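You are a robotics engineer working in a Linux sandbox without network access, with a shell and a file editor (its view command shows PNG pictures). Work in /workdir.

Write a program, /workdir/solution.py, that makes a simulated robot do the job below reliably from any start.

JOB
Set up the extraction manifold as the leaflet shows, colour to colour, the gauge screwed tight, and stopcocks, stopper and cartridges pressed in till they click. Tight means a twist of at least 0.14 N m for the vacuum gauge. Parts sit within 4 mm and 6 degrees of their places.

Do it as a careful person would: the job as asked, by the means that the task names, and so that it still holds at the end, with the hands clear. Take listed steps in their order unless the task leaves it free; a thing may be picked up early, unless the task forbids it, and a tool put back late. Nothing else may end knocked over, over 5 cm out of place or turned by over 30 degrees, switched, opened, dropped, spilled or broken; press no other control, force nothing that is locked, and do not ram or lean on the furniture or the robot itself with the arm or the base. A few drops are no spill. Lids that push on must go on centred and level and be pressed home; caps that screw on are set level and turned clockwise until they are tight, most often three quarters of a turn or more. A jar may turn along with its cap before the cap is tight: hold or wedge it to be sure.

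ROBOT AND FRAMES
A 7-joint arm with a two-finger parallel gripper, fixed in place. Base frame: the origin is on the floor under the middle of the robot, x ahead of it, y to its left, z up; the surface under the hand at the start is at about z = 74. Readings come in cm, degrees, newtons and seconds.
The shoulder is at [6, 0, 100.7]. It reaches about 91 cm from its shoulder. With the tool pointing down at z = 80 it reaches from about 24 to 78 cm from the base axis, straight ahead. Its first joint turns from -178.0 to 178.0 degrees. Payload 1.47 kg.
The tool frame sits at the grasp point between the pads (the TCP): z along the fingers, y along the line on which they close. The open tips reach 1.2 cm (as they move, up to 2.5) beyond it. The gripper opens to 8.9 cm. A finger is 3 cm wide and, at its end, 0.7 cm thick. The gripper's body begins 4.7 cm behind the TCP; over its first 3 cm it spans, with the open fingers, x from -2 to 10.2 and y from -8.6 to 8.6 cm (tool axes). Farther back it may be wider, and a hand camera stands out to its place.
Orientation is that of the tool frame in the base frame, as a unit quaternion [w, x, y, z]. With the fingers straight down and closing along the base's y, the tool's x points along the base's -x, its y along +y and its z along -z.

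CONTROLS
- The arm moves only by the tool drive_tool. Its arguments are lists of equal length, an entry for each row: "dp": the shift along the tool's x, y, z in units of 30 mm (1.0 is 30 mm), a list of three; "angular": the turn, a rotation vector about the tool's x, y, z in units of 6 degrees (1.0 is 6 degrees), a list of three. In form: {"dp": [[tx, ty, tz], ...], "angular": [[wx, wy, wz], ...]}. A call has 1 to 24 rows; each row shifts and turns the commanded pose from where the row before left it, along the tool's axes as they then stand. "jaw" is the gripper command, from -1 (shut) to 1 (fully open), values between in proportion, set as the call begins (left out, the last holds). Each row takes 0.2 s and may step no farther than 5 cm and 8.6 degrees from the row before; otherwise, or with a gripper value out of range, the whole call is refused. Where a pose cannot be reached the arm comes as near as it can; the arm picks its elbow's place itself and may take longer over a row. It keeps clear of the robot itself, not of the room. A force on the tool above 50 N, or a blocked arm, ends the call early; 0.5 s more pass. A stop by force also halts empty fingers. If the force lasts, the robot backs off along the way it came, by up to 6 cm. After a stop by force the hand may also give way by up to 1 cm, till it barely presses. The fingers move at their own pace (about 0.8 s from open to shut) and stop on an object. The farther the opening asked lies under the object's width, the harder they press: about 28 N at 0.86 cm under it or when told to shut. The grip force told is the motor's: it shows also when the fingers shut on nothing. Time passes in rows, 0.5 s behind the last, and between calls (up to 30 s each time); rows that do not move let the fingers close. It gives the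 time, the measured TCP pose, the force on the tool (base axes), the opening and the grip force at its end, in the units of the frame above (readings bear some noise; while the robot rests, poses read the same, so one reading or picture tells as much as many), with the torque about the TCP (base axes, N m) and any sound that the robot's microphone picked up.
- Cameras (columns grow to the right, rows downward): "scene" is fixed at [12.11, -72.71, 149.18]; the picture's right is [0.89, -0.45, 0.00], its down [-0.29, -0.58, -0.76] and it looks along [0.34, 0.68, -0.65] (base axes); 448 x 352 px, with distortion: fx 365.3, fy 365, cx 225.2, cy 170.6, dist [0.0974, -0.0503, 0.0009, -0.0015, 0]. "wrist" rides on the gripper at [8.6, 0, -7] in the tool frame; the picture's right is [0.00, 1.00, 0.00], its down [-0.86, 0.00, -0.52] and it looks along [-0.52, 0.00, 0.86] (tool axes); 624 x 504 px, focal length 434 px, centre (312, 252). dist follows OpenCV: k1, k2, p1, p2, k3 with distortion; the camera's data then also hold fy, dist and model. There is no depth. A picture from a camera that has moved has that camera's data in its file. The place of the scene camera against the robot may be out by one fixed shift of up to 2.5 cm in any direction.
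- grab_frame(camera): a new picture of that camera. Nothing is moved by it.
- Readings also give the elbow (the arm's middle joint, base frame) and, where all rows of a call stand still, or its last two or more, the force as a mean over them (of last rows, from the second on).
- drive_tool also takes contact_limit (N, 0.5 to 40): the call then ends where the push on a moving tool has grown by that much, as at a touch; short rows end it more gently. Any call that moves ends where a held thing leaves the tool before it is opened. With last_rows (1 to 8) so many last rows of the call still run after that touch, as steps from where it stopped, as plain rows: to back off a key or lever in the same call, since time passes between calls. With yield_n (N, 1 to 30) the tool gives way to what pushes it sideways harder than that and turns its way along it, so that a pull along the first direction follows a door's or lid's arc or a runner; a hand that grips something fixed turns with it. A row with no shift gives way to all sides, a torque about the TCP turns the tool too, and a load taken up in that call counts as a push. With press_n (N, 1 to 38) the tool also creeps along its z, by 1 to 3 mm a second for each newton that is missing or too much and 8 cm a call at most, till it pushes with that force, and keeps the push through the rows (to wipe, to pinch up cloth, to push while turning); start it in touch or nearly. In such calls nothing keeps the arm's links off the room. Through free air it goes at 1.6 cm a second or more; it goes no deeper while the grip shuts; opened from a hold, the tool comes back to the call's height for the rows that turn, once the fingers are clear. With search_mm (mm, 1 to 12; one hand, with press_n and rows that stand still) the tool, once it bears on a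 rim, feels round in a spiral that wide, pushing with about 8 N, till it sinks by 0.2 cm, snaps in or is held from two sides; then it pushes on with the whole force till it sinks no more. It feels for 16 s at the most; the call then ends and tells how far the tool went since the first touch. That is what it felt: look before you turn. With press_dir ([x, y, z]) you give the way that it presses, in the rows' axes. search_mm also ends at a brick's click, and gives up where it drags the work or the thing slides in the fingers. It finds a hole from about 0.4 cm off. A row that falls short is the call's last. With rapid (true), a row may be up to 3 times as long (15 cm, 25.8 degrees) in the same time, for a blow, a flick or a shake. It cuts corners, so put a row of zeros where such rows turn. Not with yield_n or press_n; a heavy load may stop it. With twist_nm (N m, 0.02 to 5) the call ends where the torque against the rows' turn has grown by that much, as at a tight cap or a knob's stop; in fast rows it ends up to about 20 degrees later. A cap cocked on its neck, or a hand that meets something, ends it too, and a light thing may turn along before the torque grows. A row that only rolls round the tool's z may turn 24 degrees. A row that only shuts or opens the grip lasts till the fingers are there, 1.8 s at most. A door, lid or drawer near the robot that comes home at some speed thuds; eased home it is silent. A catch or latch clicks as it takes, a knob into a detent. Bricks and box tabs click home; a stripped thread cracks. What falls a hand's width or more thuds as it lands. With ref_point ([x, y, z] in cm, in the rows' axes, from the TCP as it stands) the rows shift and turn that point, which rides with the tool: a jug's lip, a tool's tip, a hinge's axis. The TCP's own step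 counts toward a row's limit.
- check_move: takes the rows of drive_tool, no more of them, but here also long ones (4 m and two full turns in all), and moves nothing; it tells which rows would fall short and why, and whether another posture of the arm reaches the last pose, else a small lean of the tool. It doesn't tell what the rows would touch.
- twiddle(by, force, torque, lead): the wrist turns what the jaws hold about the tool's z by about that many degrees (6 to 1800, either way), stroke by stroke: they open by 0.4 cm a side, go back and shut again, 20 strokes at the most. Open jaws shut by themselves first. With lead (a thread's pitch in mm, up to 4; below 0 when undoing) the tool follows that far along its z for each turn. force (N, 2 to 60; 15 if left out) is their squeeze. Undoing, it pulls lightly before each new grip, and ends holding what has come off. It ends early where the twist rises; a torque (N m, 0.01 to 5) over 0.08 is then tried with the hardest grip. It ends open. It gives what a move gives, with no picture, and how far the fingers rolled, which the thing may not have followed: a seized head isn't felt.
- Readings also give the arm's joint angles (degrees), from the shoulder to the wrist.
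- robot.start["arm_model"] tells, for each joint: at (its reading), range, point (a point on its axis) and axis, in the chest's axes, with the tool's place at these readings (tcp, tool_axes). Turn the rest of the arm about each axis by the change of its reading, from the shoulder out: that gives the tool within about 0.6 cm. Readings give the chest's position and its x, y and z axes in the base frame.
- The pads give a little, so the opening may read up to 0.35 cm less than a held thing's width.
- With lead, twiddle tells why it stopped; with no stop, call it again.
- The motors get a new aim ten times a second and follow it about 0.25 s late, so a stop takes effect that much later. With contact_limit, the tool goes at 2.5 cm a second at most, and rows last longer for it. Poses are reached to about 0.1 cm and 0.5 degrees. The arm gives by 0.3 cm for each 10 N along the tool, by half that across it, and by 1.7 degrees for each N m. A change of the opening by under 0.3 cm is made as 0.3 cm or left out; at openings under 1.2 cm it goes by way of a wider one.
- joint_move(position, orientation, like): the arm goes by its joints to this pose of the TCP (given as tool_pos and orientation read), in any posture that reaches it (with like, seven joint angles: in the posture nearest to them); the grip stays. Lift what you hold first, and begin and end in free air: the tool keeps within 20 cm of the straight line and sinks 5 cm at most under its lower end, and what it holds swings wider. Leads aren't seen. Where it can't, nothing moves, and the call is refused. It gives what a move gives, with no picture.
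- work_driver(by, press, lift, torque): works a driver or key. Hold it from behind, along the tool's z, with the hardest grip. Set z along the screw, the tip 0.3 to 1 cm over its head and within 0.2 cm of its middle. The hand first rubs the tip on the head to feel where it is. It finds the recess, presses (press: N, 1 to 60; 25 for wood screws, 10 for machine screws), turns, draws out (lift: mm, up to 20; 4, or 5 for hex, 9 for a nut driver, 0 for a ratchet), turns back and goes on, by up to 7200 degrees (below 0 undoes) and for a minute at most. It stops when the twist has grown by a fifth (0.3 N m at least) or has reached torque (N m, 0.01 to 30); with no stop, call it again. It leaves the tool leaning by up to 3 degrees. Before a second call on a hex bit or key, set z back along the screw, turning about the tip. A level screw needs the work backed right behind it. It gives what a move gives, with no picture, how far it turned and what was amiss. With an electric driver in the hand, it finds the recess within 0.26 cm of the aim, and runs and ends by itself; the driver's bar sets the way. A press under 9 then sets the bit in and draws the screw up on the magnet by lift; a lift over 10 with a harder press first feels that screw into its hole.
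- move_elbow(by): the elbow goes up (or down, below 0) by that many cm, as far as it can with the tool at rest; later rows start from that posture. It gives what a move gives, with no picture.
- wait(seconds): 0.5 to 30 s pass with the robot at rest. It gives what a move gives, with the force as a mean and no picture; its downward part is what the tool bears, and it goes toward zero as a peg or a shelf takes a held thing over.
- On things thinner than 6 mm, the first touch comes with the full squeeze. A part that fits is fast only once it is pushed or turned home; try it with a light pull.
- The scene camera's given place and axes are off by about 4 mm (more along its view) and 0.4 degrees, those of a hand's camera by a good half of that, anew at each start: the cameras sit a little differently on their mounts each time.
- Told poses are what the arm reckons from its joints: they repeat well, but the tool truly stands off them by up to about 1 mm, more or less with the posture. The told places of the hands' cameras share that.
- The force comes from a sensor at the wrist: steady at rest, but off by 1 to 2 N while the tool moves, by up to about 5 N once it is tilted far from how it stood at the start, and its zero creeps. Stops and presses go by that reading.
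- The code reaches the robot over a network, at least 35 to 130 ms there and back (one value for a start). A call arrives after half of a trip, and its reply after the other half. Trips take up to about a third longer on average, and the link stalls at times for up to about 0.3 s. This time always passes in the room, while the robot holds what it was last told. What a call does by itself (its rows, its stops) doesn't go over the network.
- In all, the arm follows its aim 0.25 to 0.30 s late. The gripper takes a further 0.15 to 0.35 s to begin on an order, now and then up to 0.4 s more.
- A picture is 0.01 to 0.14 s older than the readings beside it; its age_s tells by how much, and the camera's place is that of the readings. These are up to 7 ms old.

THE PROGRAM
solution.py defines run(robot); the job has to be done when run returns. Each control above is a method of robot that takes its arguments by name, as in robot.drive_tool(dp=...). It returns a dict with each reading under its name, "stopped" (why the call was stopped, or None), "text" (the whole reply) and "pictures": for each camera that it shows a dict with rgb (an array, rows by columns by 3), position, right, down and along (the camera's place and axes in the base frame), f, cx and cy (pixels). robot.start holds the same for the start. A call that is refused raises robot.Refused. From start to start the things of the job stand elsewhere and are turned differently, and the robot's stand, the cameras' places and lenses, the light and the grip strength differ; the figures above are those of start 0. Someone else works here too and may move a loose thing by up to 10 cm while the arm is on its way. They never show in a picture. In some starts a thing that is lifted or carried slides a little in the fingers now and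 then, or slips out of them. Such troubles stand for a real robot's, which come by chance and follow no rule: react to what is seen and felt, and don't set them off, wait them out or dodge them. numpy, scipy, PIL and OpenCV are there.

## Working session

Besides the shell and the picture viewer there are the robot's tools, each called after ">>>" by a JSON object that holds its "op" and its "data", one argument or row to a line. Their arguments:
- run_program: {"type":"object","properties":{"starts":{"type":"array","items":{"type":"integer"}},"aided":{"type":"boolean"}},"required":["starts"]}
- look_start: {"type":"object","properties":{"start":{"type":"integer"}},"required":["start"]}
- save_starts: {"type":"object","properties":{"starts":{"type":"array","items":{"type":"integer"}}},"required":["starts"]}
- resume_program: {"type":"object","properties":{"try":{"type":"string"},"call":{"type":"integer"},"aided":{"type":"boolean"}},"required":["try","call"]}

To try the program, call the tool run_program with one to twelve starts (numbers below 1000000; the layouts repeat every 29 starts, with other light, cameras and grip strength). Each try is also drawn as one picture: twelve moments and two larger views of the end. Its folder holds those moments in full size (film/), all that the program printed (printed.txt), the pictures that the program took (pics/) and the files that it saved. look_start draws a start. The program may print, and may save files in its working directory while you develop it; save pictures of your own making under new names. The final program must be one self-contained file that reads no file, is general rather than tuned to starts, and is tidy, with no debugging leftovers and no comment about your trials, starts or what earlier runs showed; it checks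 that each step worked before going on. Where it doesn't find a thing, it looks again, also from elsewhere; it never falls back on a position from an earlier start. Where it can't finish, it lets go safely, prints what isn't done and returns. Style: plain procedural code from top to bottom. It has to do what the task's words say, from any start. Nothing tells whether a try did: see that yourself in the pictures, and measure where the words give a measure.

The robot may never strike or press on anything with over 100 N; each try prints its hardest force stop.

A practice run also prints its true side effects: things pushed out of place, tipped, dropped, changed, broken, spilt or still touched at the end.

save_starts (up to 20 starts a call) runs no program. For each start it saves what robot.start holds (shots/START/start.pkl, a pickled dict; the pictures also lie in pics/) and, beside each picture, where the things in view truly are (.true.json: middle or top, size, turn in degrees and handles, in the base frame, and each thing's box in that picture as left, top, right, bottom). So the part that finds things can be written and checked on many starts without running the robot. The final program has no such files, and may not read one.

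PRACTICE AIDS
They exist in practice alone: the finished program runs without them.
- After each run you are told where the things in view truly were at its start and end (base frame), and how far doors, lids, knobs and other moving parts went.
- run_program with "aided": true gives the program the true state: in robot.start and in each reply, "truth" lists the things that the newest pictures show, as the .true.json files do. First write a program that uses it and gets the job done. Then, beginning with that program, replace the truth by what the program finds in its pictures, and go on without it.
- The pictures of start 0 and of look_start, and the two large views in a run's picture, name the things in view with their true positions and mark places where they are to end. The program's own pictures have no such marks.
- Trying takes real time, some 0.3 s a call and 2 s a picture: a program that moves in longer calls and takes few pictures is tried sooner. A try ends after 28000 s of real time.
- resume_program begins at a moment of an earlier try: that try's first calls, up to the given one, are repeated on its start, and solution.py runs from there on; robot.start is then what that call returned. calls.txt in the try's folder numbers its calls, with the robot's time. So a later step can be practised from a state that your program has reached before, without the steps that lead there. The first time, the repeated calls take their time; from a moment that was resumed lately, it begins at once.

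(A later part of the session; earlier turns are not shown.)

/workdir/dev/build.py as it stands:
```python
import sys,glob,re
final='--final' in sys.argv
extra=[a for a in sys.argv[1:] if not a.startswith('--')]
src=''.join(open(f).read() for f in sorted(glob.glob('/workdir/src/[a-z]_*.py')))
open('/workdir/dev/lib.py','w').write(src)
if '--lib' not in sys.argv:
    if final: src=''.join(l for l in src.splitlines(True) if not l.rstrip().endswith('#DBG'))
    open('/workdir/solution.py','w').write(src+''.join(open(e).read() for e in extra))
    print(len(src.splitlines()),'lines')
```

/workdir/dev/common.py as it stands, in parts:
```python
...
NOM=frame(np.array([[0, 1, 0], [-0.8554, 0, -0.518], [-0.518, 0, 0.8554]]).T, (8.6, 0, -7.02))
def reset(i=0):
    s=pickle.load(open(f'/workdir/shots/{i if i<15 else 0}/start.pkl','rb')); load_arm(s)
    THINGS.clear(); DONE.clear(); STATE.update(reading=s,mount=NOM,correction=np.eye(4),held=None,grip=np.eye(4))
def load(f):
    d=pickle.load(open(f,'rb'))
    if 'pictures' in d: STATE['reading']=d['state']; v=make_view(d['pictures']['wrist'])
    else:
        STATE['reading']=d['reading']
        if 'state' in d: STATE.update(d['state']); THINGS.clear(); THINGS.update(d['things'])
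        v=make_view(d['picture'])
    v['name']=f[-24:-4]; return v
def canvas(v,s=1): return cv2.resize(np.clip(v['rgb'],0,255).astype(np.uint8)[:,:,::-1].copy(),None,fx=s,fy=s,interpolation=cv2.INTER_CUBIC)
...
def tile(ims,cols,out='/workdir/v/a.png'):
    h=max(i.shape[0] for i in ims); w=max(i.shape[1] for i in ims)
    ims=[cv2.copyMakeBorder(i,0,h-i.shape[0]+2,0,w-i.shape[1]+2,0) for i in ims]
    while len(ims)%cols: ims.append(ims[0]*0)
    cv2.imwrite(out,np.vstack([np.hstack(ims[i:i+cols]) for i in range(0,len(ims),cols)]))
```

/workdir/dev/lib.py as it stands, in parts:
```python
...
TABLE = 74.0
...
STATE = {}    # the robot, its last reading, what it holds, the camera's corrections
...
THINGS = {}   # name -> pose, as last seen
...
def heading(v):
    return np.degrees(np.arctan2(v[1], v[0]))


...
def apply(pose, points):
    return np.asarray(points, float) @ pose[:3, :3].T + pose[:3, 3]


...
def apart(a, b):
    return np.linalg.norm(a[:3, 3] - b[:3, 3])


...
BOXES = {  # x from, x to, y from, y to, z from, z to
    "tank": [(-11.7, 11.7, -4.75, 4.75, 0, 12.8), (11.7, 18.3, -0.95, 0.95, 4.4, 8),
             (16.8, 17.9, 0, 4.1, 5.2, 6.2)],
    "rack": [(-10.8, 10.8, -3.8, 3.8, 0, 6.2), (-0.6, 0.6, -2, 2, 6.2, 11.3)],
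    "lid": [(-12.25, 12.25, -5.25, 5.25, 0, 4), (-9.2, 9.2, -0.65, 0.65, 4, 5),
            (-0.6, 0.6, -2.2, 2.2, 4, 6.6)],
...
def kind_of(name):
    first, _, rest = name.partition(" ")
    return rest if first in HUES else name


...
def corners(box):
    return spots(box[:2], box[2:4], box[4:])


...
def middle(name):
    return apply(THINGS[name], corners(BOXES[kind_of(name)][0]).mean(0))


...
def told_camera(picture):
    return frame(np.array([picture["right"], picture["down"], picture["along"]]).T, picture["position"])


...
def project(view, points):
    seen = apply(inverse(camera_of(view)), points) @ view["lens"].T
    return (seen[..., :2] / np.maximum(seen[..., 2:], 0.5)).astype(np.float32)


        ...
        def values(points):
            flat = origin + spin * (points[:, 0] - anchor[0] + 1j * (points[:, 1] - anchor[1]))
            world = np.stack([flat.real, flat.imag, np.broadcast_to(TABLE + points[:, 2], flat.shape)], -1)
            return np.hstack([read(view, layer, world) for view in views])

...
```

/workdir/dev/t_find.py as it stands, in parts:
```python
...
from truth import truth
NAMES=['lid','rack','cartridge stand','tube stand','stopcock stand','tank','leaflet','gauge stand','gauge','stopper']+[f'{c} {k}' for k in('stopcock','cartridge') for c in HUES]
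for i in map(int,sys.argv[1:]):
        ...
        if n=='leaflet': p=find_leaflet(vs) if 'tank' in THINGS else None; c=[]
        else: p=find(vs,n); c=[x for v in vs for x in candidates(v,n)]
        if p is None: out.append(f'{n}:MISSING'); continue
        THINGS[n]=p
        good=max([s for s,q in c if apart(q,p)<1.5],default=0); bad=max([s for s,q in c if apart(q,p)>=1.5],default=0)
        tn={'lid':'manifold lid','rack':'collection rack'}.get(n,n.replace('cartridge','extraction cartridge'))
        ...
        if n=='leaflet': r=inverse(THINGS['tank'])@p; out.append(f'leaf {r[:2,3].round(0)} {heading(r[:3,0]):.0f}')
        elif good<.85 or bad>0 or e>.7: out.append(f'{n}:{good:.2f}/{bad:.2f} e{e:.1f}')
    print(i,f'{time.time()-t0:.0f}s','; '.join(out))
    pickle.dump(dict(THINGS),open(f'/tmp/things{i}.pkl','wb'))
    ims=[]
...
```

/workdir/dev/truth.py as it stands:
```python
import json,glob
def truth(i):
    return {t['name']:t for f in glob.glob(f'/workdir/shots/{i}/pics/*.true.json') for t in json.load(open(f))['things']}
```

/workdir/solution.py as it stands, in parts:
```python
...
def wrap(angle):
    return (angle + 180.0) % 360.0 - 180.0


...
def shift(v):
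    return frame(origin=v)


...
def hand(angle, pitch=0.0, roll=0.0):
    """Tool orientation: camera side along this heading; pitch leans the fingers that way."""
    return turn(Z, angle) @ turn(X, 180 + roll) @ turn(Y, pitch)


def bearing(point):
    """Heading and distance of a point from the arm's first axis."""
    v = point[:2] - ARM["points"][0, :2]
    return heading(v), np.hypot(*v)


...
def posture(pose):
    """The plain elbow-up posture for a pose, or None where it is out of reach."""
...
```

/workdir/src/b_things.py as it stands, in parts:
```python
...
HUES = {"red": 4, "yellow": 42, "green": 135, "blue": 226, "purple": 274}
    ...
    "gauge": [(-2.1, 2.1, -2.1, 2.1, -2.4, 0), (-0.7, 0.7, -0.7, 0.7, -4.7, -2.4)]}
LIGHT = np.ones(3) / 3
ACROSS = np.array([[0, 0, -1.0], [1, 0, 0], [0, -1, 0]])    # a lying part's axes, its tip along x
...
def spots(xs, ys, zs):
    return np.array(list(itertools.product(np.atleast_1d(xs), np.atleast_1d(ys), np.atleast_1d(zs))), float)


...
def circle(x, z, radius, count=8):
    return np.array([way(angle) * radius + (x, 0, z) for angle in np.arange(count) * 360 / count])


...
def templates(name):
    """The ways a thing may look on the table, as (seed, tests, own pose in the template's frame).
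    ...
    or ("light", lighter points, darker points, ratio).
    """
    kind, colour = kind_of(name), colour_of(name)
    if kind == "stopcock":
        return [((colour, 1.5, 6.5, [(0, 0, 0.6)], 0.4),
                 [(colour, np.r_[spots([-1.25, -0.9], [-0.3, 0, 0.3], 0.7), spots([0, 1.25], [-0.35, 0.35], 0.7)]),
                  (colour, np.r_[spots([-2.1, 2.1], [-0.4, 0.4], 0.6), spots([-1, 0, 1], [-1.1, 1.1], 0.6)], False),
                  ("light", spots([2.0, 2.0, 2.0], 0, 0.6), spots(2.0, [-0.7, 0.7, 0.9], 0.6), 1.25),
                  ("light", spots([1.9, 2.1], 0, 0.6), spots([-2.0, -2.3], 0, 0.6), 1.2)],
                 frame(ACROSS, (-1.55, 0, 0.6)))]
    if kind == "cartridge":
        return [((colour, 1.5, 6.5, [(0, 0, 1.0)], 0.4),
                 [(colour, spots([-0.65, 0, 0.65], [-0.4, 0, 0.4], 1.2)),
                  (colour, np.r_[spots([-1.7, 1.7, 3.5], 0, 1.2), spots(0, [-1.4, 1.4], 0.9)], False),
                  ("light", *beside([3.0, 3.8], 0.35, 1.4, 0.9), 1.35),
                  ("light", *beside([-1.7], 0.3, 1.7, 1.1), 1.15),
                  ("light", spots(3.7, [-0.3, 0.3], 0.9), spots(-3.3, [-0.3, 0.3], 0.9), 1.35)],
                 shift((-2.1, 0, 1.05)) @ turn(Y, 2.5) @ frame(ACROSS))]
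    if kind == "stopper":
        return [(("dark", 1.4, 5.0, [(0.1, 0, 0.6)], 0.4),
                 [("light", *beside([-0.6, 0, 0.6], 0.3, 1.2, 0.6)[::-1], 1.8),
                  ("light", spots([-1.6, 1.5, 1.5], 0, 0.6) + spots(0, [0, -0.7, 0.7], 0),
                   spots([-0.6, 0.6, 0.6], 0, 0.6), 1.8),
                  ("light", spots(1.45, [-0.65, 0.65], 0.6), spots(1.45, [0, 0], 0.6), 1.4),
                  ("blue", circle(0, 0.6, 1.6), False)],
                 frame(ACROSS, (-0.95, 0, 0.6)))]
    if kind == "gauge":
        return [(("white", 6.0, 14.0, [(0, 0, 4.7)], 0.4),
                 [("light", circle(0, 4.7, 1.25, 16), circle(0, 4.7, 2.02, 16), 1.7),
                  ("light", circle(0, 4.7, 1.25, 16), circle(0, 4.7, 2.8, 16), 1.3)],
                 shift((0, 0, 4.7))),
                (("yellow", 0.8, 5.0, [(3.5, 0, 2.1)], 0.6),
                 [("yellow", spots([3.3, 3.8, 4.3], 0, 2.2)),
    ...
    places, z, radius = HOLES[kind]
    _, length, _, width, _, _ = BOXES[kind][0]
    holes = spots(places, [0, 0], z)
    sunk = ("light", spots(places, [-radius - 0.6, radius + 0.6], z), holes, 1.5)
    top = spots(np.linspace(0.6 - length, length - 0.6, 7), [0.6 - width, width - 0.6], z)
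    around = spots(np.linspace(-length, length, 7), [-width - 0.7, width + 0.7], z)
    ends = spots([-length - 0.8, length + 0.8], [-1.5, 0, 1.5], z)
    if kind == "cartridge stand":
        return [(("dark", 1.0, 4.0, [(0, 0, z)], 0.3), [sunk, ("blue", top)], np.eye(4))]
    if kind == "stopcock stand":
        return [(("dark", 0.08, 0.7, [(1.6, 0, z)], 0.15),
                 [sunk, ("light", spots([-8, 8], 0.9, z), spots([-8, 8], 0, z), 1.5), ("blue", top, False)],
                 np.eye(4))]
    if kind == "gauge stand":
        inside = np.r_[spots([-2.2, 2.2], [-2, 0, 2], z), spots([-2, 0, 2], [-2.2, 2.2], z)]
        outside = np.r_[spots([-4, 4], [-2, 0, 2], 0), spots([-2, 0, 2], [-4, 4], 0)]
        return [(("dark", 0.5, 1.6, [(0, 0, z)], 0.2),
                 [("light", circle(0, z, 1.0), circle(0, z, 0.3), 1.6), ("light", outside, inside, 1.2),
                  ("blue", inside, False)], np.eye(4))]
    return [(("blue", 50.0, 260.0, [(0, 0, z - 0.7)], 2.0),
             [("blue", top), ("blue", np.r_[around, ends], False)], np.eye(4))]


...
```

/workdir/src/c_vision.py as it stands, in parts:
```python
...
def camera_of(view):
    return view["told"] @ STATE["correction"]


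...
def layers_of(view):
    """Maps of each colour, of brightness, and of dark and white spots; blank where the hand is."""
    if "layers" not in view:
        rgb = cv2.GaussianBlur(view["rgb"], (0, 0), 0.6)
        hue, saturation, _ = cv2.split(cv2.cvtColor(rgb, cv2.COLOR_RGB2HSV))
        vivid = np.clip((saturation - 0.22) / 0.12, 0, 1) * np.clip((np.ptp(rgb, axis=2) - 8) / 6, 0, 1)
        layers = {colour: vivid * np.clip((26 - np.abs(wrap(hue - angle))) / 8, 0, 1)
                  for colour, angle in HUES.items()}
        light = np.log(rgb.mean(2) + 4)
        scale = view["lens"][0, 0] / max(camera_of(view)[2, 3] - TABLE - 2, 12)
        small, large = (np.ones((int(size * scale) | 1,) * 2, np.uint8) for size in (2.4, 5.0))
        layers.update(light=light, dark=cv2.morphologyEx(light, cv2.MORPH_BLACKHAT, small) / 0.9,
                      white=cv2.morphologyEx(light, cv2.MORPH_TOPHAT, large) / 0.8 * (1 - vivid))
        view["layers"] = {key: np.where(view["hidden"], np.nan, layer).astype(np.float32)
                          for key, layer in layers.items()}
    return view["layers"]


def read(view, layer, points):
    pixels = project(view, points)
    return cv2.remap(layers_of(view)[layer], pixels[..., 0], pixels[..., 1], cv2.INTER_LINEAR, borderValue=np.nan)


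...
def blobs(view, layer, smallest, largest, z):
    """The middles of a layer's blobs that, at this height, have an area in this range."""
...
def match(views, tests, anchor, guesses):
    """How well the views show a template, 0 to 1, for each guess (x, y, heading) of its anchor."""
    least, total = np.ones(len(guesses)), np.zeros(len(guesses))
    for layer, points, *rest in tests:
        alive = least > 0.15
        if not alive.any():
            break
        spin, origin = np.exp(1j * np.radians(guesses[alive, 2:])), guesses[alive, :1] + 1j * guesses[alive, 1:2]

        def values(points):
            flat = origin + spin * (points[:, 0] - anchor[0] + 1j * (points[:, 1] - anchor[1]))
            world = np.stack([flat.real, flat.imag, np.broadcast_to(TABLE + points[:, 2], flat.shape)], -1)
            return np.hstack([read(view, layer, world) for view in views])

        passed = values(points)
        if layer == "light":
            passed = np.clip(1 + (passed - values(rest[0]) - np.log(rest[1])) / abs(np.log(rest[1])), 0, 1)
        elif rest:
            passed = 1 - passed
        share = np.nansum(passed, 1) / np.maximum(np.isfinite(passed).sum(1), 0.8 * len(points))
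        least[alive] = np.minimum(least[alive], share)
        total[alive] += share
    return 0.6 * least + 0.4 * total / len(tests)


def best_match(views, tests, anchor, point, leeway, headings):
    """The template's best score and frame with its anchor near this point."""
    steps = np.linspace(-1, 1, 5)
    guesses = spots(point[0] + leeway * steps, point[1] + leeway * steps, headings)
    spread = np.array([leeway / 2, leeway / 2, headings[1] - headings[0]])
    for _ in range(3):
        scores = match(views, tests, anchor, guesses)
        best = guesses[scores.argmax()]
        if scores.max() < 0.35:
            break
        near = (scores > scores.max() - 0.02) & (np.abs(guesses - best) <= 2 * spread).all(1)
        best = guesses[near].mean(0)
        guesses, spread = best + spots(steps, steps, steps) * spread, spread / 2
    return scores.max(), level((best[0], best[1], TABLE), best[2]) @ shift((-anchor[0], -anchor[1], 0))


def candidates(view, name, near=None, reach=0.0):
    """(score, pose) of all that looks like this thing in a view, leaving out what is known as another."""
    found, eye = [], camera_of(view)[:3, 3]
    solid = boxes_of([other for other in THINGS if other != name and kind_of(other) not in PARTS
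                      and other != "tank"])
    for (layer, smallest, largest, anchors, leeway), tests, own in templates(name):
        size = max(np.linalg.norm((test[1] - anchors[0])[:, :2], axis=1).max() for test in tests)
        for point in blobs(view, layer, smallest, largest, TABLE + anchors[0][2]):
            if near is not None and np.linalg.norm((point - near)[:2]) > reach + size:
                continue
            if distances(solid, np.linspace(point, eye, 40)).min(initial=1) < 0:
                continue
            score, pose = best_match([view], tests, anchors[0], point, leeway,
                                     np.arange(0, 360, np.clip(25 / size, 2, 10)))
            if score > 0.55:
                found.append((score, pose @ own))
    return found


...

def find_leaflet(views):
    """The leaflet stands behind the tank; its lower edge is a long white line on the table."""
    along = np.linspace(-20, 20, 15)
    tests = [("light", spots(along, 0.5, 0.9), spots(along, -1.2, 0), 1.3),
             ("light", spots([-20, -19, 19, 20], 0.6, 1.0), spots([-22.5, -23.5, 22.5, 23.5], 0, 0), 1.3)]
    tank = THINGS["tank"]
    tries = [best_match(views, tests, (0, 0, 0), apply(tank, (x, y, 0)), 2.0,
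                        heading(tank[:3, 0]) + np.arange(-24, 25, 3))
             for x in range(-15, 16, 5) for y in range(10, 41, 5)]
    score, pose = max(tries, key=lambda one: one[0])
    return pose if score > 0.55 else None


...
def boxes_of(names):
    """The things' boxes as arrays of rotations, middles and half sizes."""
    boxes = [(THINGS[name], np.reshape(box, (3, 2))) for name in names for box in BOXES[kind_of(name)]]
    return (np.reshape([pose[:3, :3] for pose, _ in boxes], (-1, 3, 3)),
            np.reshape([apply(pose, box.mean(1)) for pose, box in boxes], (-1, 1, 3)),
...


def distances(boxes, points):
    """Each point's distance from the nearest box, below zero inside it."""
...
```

```bash
cd /workdir && python - <<'EOF'
import re
p='src/c_vision.py'; s=open(p).read()
a=s.index('def candidates('); b=s.index('def find_leaflet')
s=s[:a]+'''def in_sight(boxes, eye, point):
    return distances(boxes, np.linspace(point, eye, 60)).min() > 0


def find(views, name, near=None):
    """The pose on which the views agree best, or None. What is known as another thing is left out."""
    others = boxes_of([other for other in THINGS if other not in (name, "tank", STATE["held"])])
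    found = []
    for (layer, smallest, largest, anchor, leeway), tests, own in templates(name):
        points = np.vstack([test[1] for test in tests])
        step = np.clip(25 / np.linalg.norm((points - anchor)[:, :2], axis=1).max(), 2, 10)
        for view in views:
            for point in blobs(view, layer, smallest, largest, TABLE + anchor[2]):
                if near is not None and np.linalg.norm((point - near)[:2]) > MOVED + np.hypot(*anchor[:2]):
                    continue
                if not in_sight(others, camera_of(view)[:3, 3], point):
                    continue
                score, pose = best_match([view], tests, anchor, point, leeway, np.arange(0, 360, step))
                if score < 0.55:
                    continue
                scores, point = [score], apply(pose, anchor)
                for other in views:
                    if (other is not view and np.isfinite(read(other, "light", apply(pose, points)[None])).all()
                            and in_sight(others, camera_of(other)[:3, 3], point)):
                        scores.append(best_match([other], tests, anchor, point, 0.3,
                                                 heading(pose[:3, 0]) + step * np.arange(-1, 2))[0])
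                if np.mean(scores) > 0.55:
                    found.append(((sum(scores) + 0.5) / (len(scores) + 1) + 0.2 * score, pose @ own))
    STATE["found"] = found  #DBG
    return max(found, key=lambda one: one[0])[1] if found else None


'''+s[b:]
s=s.replace('return 0.6 * least + 0.4 * total / len(tests)','return 0.75 * least + 0.25 * total / len(tests)')
s=s.replace('if scores.max() < 0.35:','if scores.max() < 0.25:')
s=s.replace('''        layers.update(light=light, dark=''','''        coarse = cv2.medianBlur(np.uint8(45 * light[::4, ::4]), int(2 * scale) | 1)
        usual = cv2.resize(coarse, light.shape[::-1]).astype(np.float32) / 45
        layers.update(light=light, plain=np.clip((0.4 - np.abs(light - usual)) / 0.15, 0, 1) * (1 - vivid),
                      dark=''')
s=s.replace('Maps of each colour, of brightness, and of dark and white spots; blank where the hand is.','Maps of each colour, brightness, plain ground, dark and white spots; blank where the hand is.')
open(p,'w').write(s)
p='src/b_things.py'; s=open(p).read()
s=re.sub(r'\[(\([^()]*\))\], (\d\.\d+)\)',r'\1, \2)',s)
s=s.replace('LIGHT = np.ones(3) / 3','MOVED = 13.0    # how far from its last place a loose thing is looked for\nLIGHT = np.ones(3) / 3')
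s=s.replace('''("blue", circle(0, 0.6, 1.6), False)]''','''("plain", circle(0.2, 0.6, 2.0, 16))]''')
s=s.replace('''("light", spots([1.9, 2.1], 0, 0.6), spots([-2.0, -2.3], 0, 0.6), 1.2)]''','''("light", spots([1.9, 2.1], 0, 0.6), spots([-2.0, -2.3], 0, 0.6), 1.2),
                  ("plain", np.r_[spots([-2.3, 2.9], [-0.5, 0.5], 0.6), spots([-1.4, 1.9], [-1.1, 1.1], 0.6)])]''')
s=s.replace('''[sunk, ("light", spots([-8, 8], 0.9, z), spots([-8, 8], 0, z), 1.5), ("blue", top, False)]''','''[sunk, ("light", spots([-8, 8], 0.9, z), spots([-8, 8], 0, z), 1.5),
                  ("light", spots(places + 1.0, 0, z), spots(places, 0, z), 1.5), ("blue", top, False)]''')
s=s.replace('''[sunk, ("blue", top)], np.eye(4))]''','''
                 [sunk, ("light", spots([-7.2, 7.2], 1.6, z), spots([-7.2, 7.2], 0, z), 1.5), ("blue", top)],
                 np.eye(4))]''').replace('0.3), \n','0.3),\n')
s=s.replace('''outside = np.r_[spots([-4, 4], [-2, 0, 2], 0), spots([-2, 0, 2], [-4, 4], 0)]''','''outside = np.r_[spots([-4.3, 4.3], [-2, 0, 2], z), spots([-2, 0, 2], [-4.3, 4.3], z)]''')
s=s.replace('''("light", outside, inside, 1.2),''','''("light", outside, inside, 1.15),''')
open(p,'w').write(s)
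p='dev/t_find.py'; s=open(p).read()
s=s.replace("['lid','rack','cartridge stand','tube stand','stopcock stand','tank','leaflet','gauge stand','gauge','stopper']+[f'{c} {k}' for k in('stopcock','cartridge') for c in HUES]","['lid','rack','tank','leaflet','cartridge stand','tube stand','stopcock stand']+[f'{c} {k}' for k in('cartridge','stopcock') for c in HUES]+['gauge','gauge stand','stopper']")
s=s.replace("c=[x for v in vs for x in candidates(v,n)]","c=STATE['found']").replace("apart(q,p)<1.5","apart(q,p)<2.5").replace("apart(q,p)>=1.5","apart(q,p)>=2.5").replace("good<.85 or bad>0 or e>.7","good<.85 or bad>.7 or e>.9").replace("out.append(f'{n}:MISSING')","out.append(f'{n}:MISSING'+('!' if n.replace('cartridge','extraction cartridge') in T and 0 else ''))")
open(p,'w').write(s)
EOF
cd dev && (python t_find.py 0 1 2 3 4 5 > /tmp/o1 & sleep 1; python t_find.py 6 7 8 9 10 11 > /tmp/o2; wait; cat /tmp/o1 /tmp/o2)
```

```text
0 4s leaf [ 3. 25.] -4; cartridge stand:0.95/0.73 e-1.0; tube stand:0.95/0.81 e-1.0; stopcock stand:0.95/0.84 e-1.0; blue stopcock:0.95/0.72 e0.5; gauge:0.73/0.73 e-1.0; gauge stand:0.89/0.88 e-1.0; stopper:1.03/0.96 e-1.0
1 5s tank:0.75/0.00 e-1.0; leaflet:MISSING; cartridge stand:0.87/0.71 e-1.0; tube stand:0.99/0.90 e-1.0; stopcock stand:0.81/0.81 e-1.0; yellow cartridge:0.77/0.00 e0.6; green cartridge:MISSING; yellow stopcock:0.95/0.75 e0.7; gauge:0.75/0.00 e-1.0; gauge stand:0.81/0.76 e-1.0; stopper:1.01/0.87 e-1.0
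2 4s lid:0.81/0.00 e0.6; leaf [-0. 22.] -2; cartridge stand:0.83/0.73 e-1.0; stopcock stand:1.03/0.90 e-1.0; gauge:1.03/0.76 e-1.0; gauge stand:1.03/0.79 e-1.0; stopper:1.10/0.79 e-1.0
3 4s leaf [ 1. 19.] 0; cartridge stand:0.95/0.78 e-1.0; tube stand:1.00/0.82 e-1.0; stopcock stand:0.73/0.72 e-1.0; yellow cartridge:0.76/0.00 e0.6; green cartridge:MISSING; gauge:0.72/0.69 e-1.0; gauge stand:0.82/0.73 e-1.0; stopper:1.03/0.86 e-1.0
4 4s leaf [ 3. 23.] 7; cartridge stand:0.95/0.82 e-1.0; tube stand:0.95/0.82 e-1.0; stopcock stand:0.75/0.74 e-1.0; blue cartridge:MISSING; purple cartridge:0.95/0.72 e0.0; blue stopcock:MISSING; gauge:1.03/0.89 e-1.0; gauge stand:0.91/0.81 e-1.0; stopper:0.95/0.78 e-1.0
5 4s lid:0.80/0.00 e0.2; leaf [11. 23.] -11; cartridge stand:0.95/0.83 e-1.0; stopcock stand:0.95/0.88 e-1.0; yellow stopcock:MISSING; gauge:1.03/0.75 e-1.0; gauge stand:0.93/0.77 e-1.0; stopper:1.06/0.83 e-1.0
6 4s tank:1.07/0.92 e-1.0; leaf [ 0. 24.] 0; cartridge stand:0.95/0.86 e-1.0; stopcock stand:1.03/1.03 e-1.0; gauge:1.03/0.74 e-1.0; gauge stand:1.02/0.86 e-1.0; stopper:1.03/0.93 e-1.0
7 3s lid:0.78/0.00 e0.3; leaf [ 3. 23.] 2; cartridge stand:0.95/0.86 e-1.0; tube stand:0.95/0.74 e-1.0; stopcock stand:0.94/0.73 e-1.0; yellow cartridge:0.95/0.74 e0.5; blue stopcock:MISSING; gauge:1.03/0.99 e-1.0; gauge stand:0.85/0.77 e-1.0; stopper:0.72/0.71 e-1.0
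8 4s lid:0.80/0.00 e0.4; leaf [ 4. 18.] 4; cartridge stand:1.03/0.82 e-1.0; stopcock stand:1.03/0.89 e-1.0; gauge:1.03/0.75 e-1.0; gauge stand:1.05/0.90 e-1.0; stopper:1.10/0.79 e-1.0
9 4s leaf [12. 23.] 12; cartridge stand:0.95/0.86 e-1.0; tube stand:0.99/0.84 e-1.0; stopcock stand:0.73/0.72 e-1.0; gauge:0.74/0.71 e-1.0; gauge stand:0.72/0.71 e-1.0; stopper:1.00/0.87 e-1.0
10 3s lid:0.84/0.00 e0.4; leaf [15. 22.] -1; cartridge stand:0.95/0.88 e-1.0; stopcock stand:0.72/0.71 e-1.0; gauge:0.75/0.74 e-1.0; gauge stand:0.79/0.78 e-1.0; stopper:1.00/0.81 e-1.0
11 4s lid:0.83/0.00 e0.6; leaf [ 3. 23.] -9; cartridge stand:0.95/0.84 e-1.0; stopcock stand:1.03/0.76 e-1.0; gauge stand:1.02/0.81 e-1.0; stopper:1.10/0.82 e-1.0
```

```bash
cd /workdir/dev && cat > t_cand.py <<'EOF'
from common import *
# t_cand.py RUN names(comma) starts... : crops of the best candidates
ims=[]
for n in sys.argv[2].split(','):
  for i in map(int,sys.argv[3:]):
    reset(i); vs=[load(f) for f in sorted(glob.glob(f'/workdir/runs/{sys.argv[1]}_start{i}/s*.pkl'))]
    th=pickle.load(open(f'/tmp/things{i}.pkl','rb'))
    for k in th:
        if k==n: break
        THINGS[k]=th[k]
    find(vs,n); kept=[]
    for s,p in sorted(STATE['found'],key=lambda o:-o[0]):
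        if all(apart(p,q)>2.5 for _,q in kept): kept.append((s,p))
    for k in range(2):
        if k>=len(kept): ims.append(np.zeros((120,120,3),np.uint8)); continue
        s,p=kept[k]; THINGS[n]=p
        def bad(v):
            u=project(v,middle(n)); return np.linalg.norm(u-(312,220))+1000*np.isnan(read(v,'light',middle(n)[None,None])[0,0])
        v=min(vs,key=bad); u=project(v,middle(n)); w=int(40+6*np.ptp(corners(BOXES[kind_of(n)][0]),axis=0).max())
        im=cv2.getRectSubPix(canvas(v),(w,w),tuple(map(float,u))); im=cv2.resize((255*(im/255.)**.7).astype(np.uint8),(120,120),interpolation=cv2.INTER_CUBIC)
        cv2.putText(im,f'{i} {s:.2f}',(2,12),0,.45,(0,255,255),1); ims.append(im)
tile(ims,12)
EOF
python t_cand.py 012 "stopper,gauge,gauge stand,stopcock stand" 0 1 2 3 4 5 6 7 8 9 10 11
```

```text
(no output)
```

View /workdir/v/a.png

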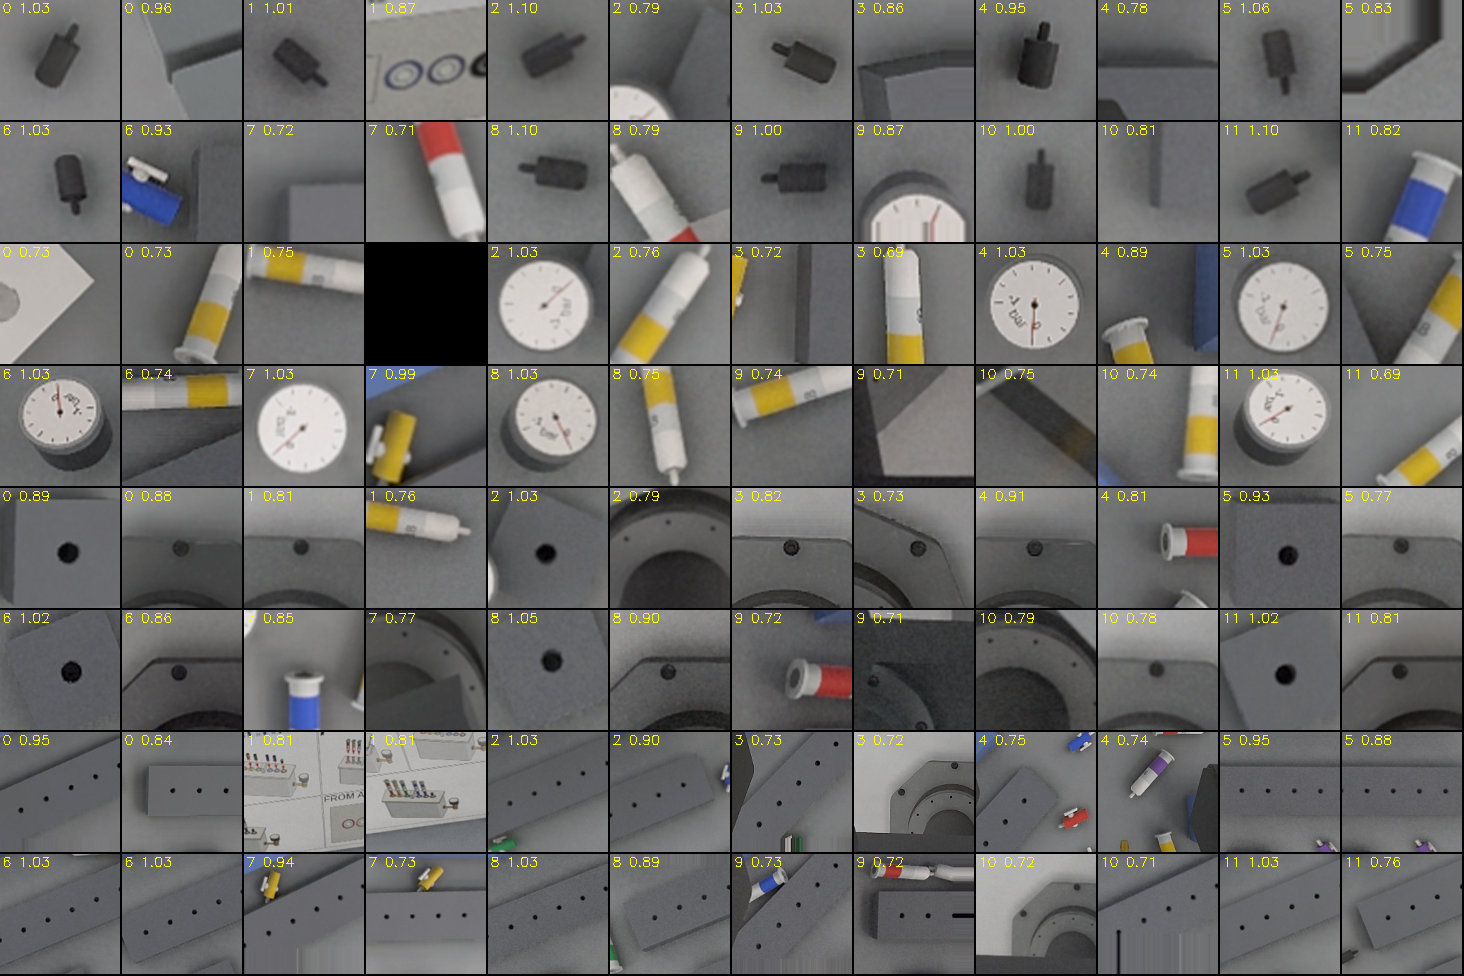

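```bash
cd /workdir/dev && cat > /tmp/t1.py <<'EOF'
import sys; sys.path.insert(0,'/workdir/dev')
from common import *
from truth import truth
for i in range(15):
    reset(i); s=STATE['reading']; c=told_camera(s['pictures']['scene']); T=truth(i)
    p=c[:3,3]+c[:3,2]*(TABLE-c[2,3])/c[2,2]; az,r=bearing(p)
    bench=wrap([t['yaw']+90 for n,t in T.items() if 'tube' in n][0])
    azs=[wrap(bearing(np.array(t['centre']))[0]-az) for t in T.values()]
    print(i,f'aim az {az:.0f} r {r:.0f} bench {bench:.0f} things {min(azs):.0f}..{max(azs):.0f}')
for r,z,p in [(55,115,45),(46,114,22),(46,112,18),(47,114,20)]:
    R=hand(0,p); pose=shift(np.array([6+r,0,z])-apply(R,NOM[:3,3]))@R; print(pose[:3,3].round(1),np.degrees(posture(pose)).round(0))
EOF
python /tmp/t1.py; grep -n "press_n" -B3 -A6 ../runs/011_start0/solution.py | cut -c1-200 | head -50; grep -i -E "snap|press" ../runs/011_start0/printed.txt | cut -c1-250 | head
```

```text
0 aim az 8 r 46 bench -5 things -56..51
1 aim az -20 r 27 bench 2 things -46..76
2 aim az 57 r 51 bench 45 things -38..47
3 aim az -1 r 44 bench 5 things -56..57
4 aim az 14 r 48 bench 7 things -62..48
5 aim az 8 r 52 bench 10 things -47..51
6 aim az 60 r 58 bench 41 things -47..41
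7 aim az 13 r 53 bench 26 things -59..46
8 aim az 54 r 60 bench 44 things -43..44
9 aim az -0 r 55 bench 0 things -50..55
10 aim az 13 r 56 bench -2 things -61..45
11 aim az 51 r 48 bench 42 things -42..40
12 aim az 48 r 61 bench 42 things -51..49
13 aim az 5 r 49 bench -2 things -44..54
14 aim az 16 r 42 bench -4 things -51..41
[ 59.9  -0.  104. ] [ -0. -12.   0. 139.  -0.   8.   0.]
[ 46.7  -0.  104.3] [ -0. -31.   0. 141.  -0.  48.   0.]
[ 46.   -0.  102.7] [ -0. -29.   0. 140.  -0.  51.   0.]
[ 47.3  -0.  104.5] [ -0. -28.   0. 137.  -0.  51.   0.]
183-        p[:2]=(np.array(t['centre'])+dirv(t['yaw'])*o)[:2]
184-        exact(p+[0,0,0.3],R); down(1.2,2.5); snap(n+'_inp'); snap(n+'_sc2','scene')
185-        for k in (6,12,18,24,30):
186:            S['r']=robot.drive_tool(dp=Z3*6,angular=Z3*6,press_n=k,**({'search_mm':3} if k==6 else {'yield_n':2})); show('press %d'%k)
187-            if 'click' in S['r']['text']: print(S['r']['text']); break
188-        jaw(2.0 if n!='red' else 3); up(6); snap(n+'_done'); print(tr(name))
189-START=b'\x80\x04\x95\xef\x06\x00\x00\x00\x00\x00\x00}\x94(\x8c\x07stopped\x94N\x8c\x04text\x94X`\x01\x00\x00t: 0.0\ntool_pos: [37.46, 11.43, 106.34]\norientation: [0.0, 0.0, 1.0, 0.0]\nft_force: [
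190-STP=[35.407508389728264, 0.28722783685779163, 74.6]
press 6 t 743.4 [57.18, 19.41, 93.88] F [-3.9, -4.1, 7.9] T [-0.08, 0.11, 0.01] gap 1.15 28.1  {'the tool went since the first touch': [0.24, 0.14, -0.17]}
press 12 t 745.2 [57.18, 19.39, 93.87] F [-0.9, -1.6, 11.9] T [0.02, -0.01, 0.0] gap 1.15 27.6  
press 18 t 747.1 [57.13, 19.36, 93.79] F [-3.0, -2.7, 17.8] T [0.02, 0.07, 0.03] gap 1.15 28.3  {'heard': 'snap'}
press 24 t 748.9 [57.12, 19.34, 93.67] F [-2.5, -1.5, 22.5] T [-0.01, 0.06, 0.01] gap 1.15 27.8  
press 30 t 750.7 [57.08, 19.34, 93.55] F [-2.6, -1.9, 29.3] T [0.05, 0.07, 0.06] gap 1.15 28.0  
```

```bash
cd /workdir && ls runs/012_start0/pics | head -8; cat runs/012_start0/pics/$(ls runs/012_start0/pics | grep json | sed -n 3p) | head -c 600; echo; head -5 runs/012_start0/calls.txt | cut -c1-200; df -h . | tail -1; du -sh runs; grep -h -o "stopped[^,]*\|STOP.*" runs/0{05,06,09,11}_start0/printed.txt | sort | uniq -c | sort -rn | cut -c1-260 | head
```

```text
000_scene.json
000_scene.png
000_wrist.json
000_wrist.png
003_wrist.json
003_wrist.png
007_wrist.json
007_wrist.png
{"position": [4.6, 39.93, 112.98], "right": [0.9994, 0.035, 0.0041], "down": [0.0347, -0.9967, 0.0734], "along": [0.0067, -0.0732, -0.9973], "f": 434.1, "cx": 312.0, "cy": 252.0, "age_s": 0.112}
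1 3.5 s joint_move
2 4.3 s drive_tool
3 4.4 s grab_frame
4 6.0 s joint_move
5 6.9 s drive_tool
/dev/vda        252G  2.0G   80G   3% /
567M	runs
      6 stopped in row 13: the force on the tool 
      3 stopped in row 12: the force on the tool 
      3 stopped in row 11: the force on the tool 
      2 stopped in row 3: the force on the tool  {'stops so far': '1
      2 stopped in row 24: the force on the tool {'stops so far': '2
      2 stopped in row 14: the force on the tool changed by as much as was asked; the commanded pose now lies on the row's line
      2 stopped in row 14': "the force on the tool changed by as much as was asked; the commanded pose now lies on the row's line
      2 stopped in row 13: the force on the tool changed by as much as was asked; the commanded pose now lies on the row's line
      2 stopped in row 13': "the force on the tool changed by as much as was asked; the commanded pose now lies on the row's line
      1 stopped: the twist at the wrist rose to the torque asked for
```

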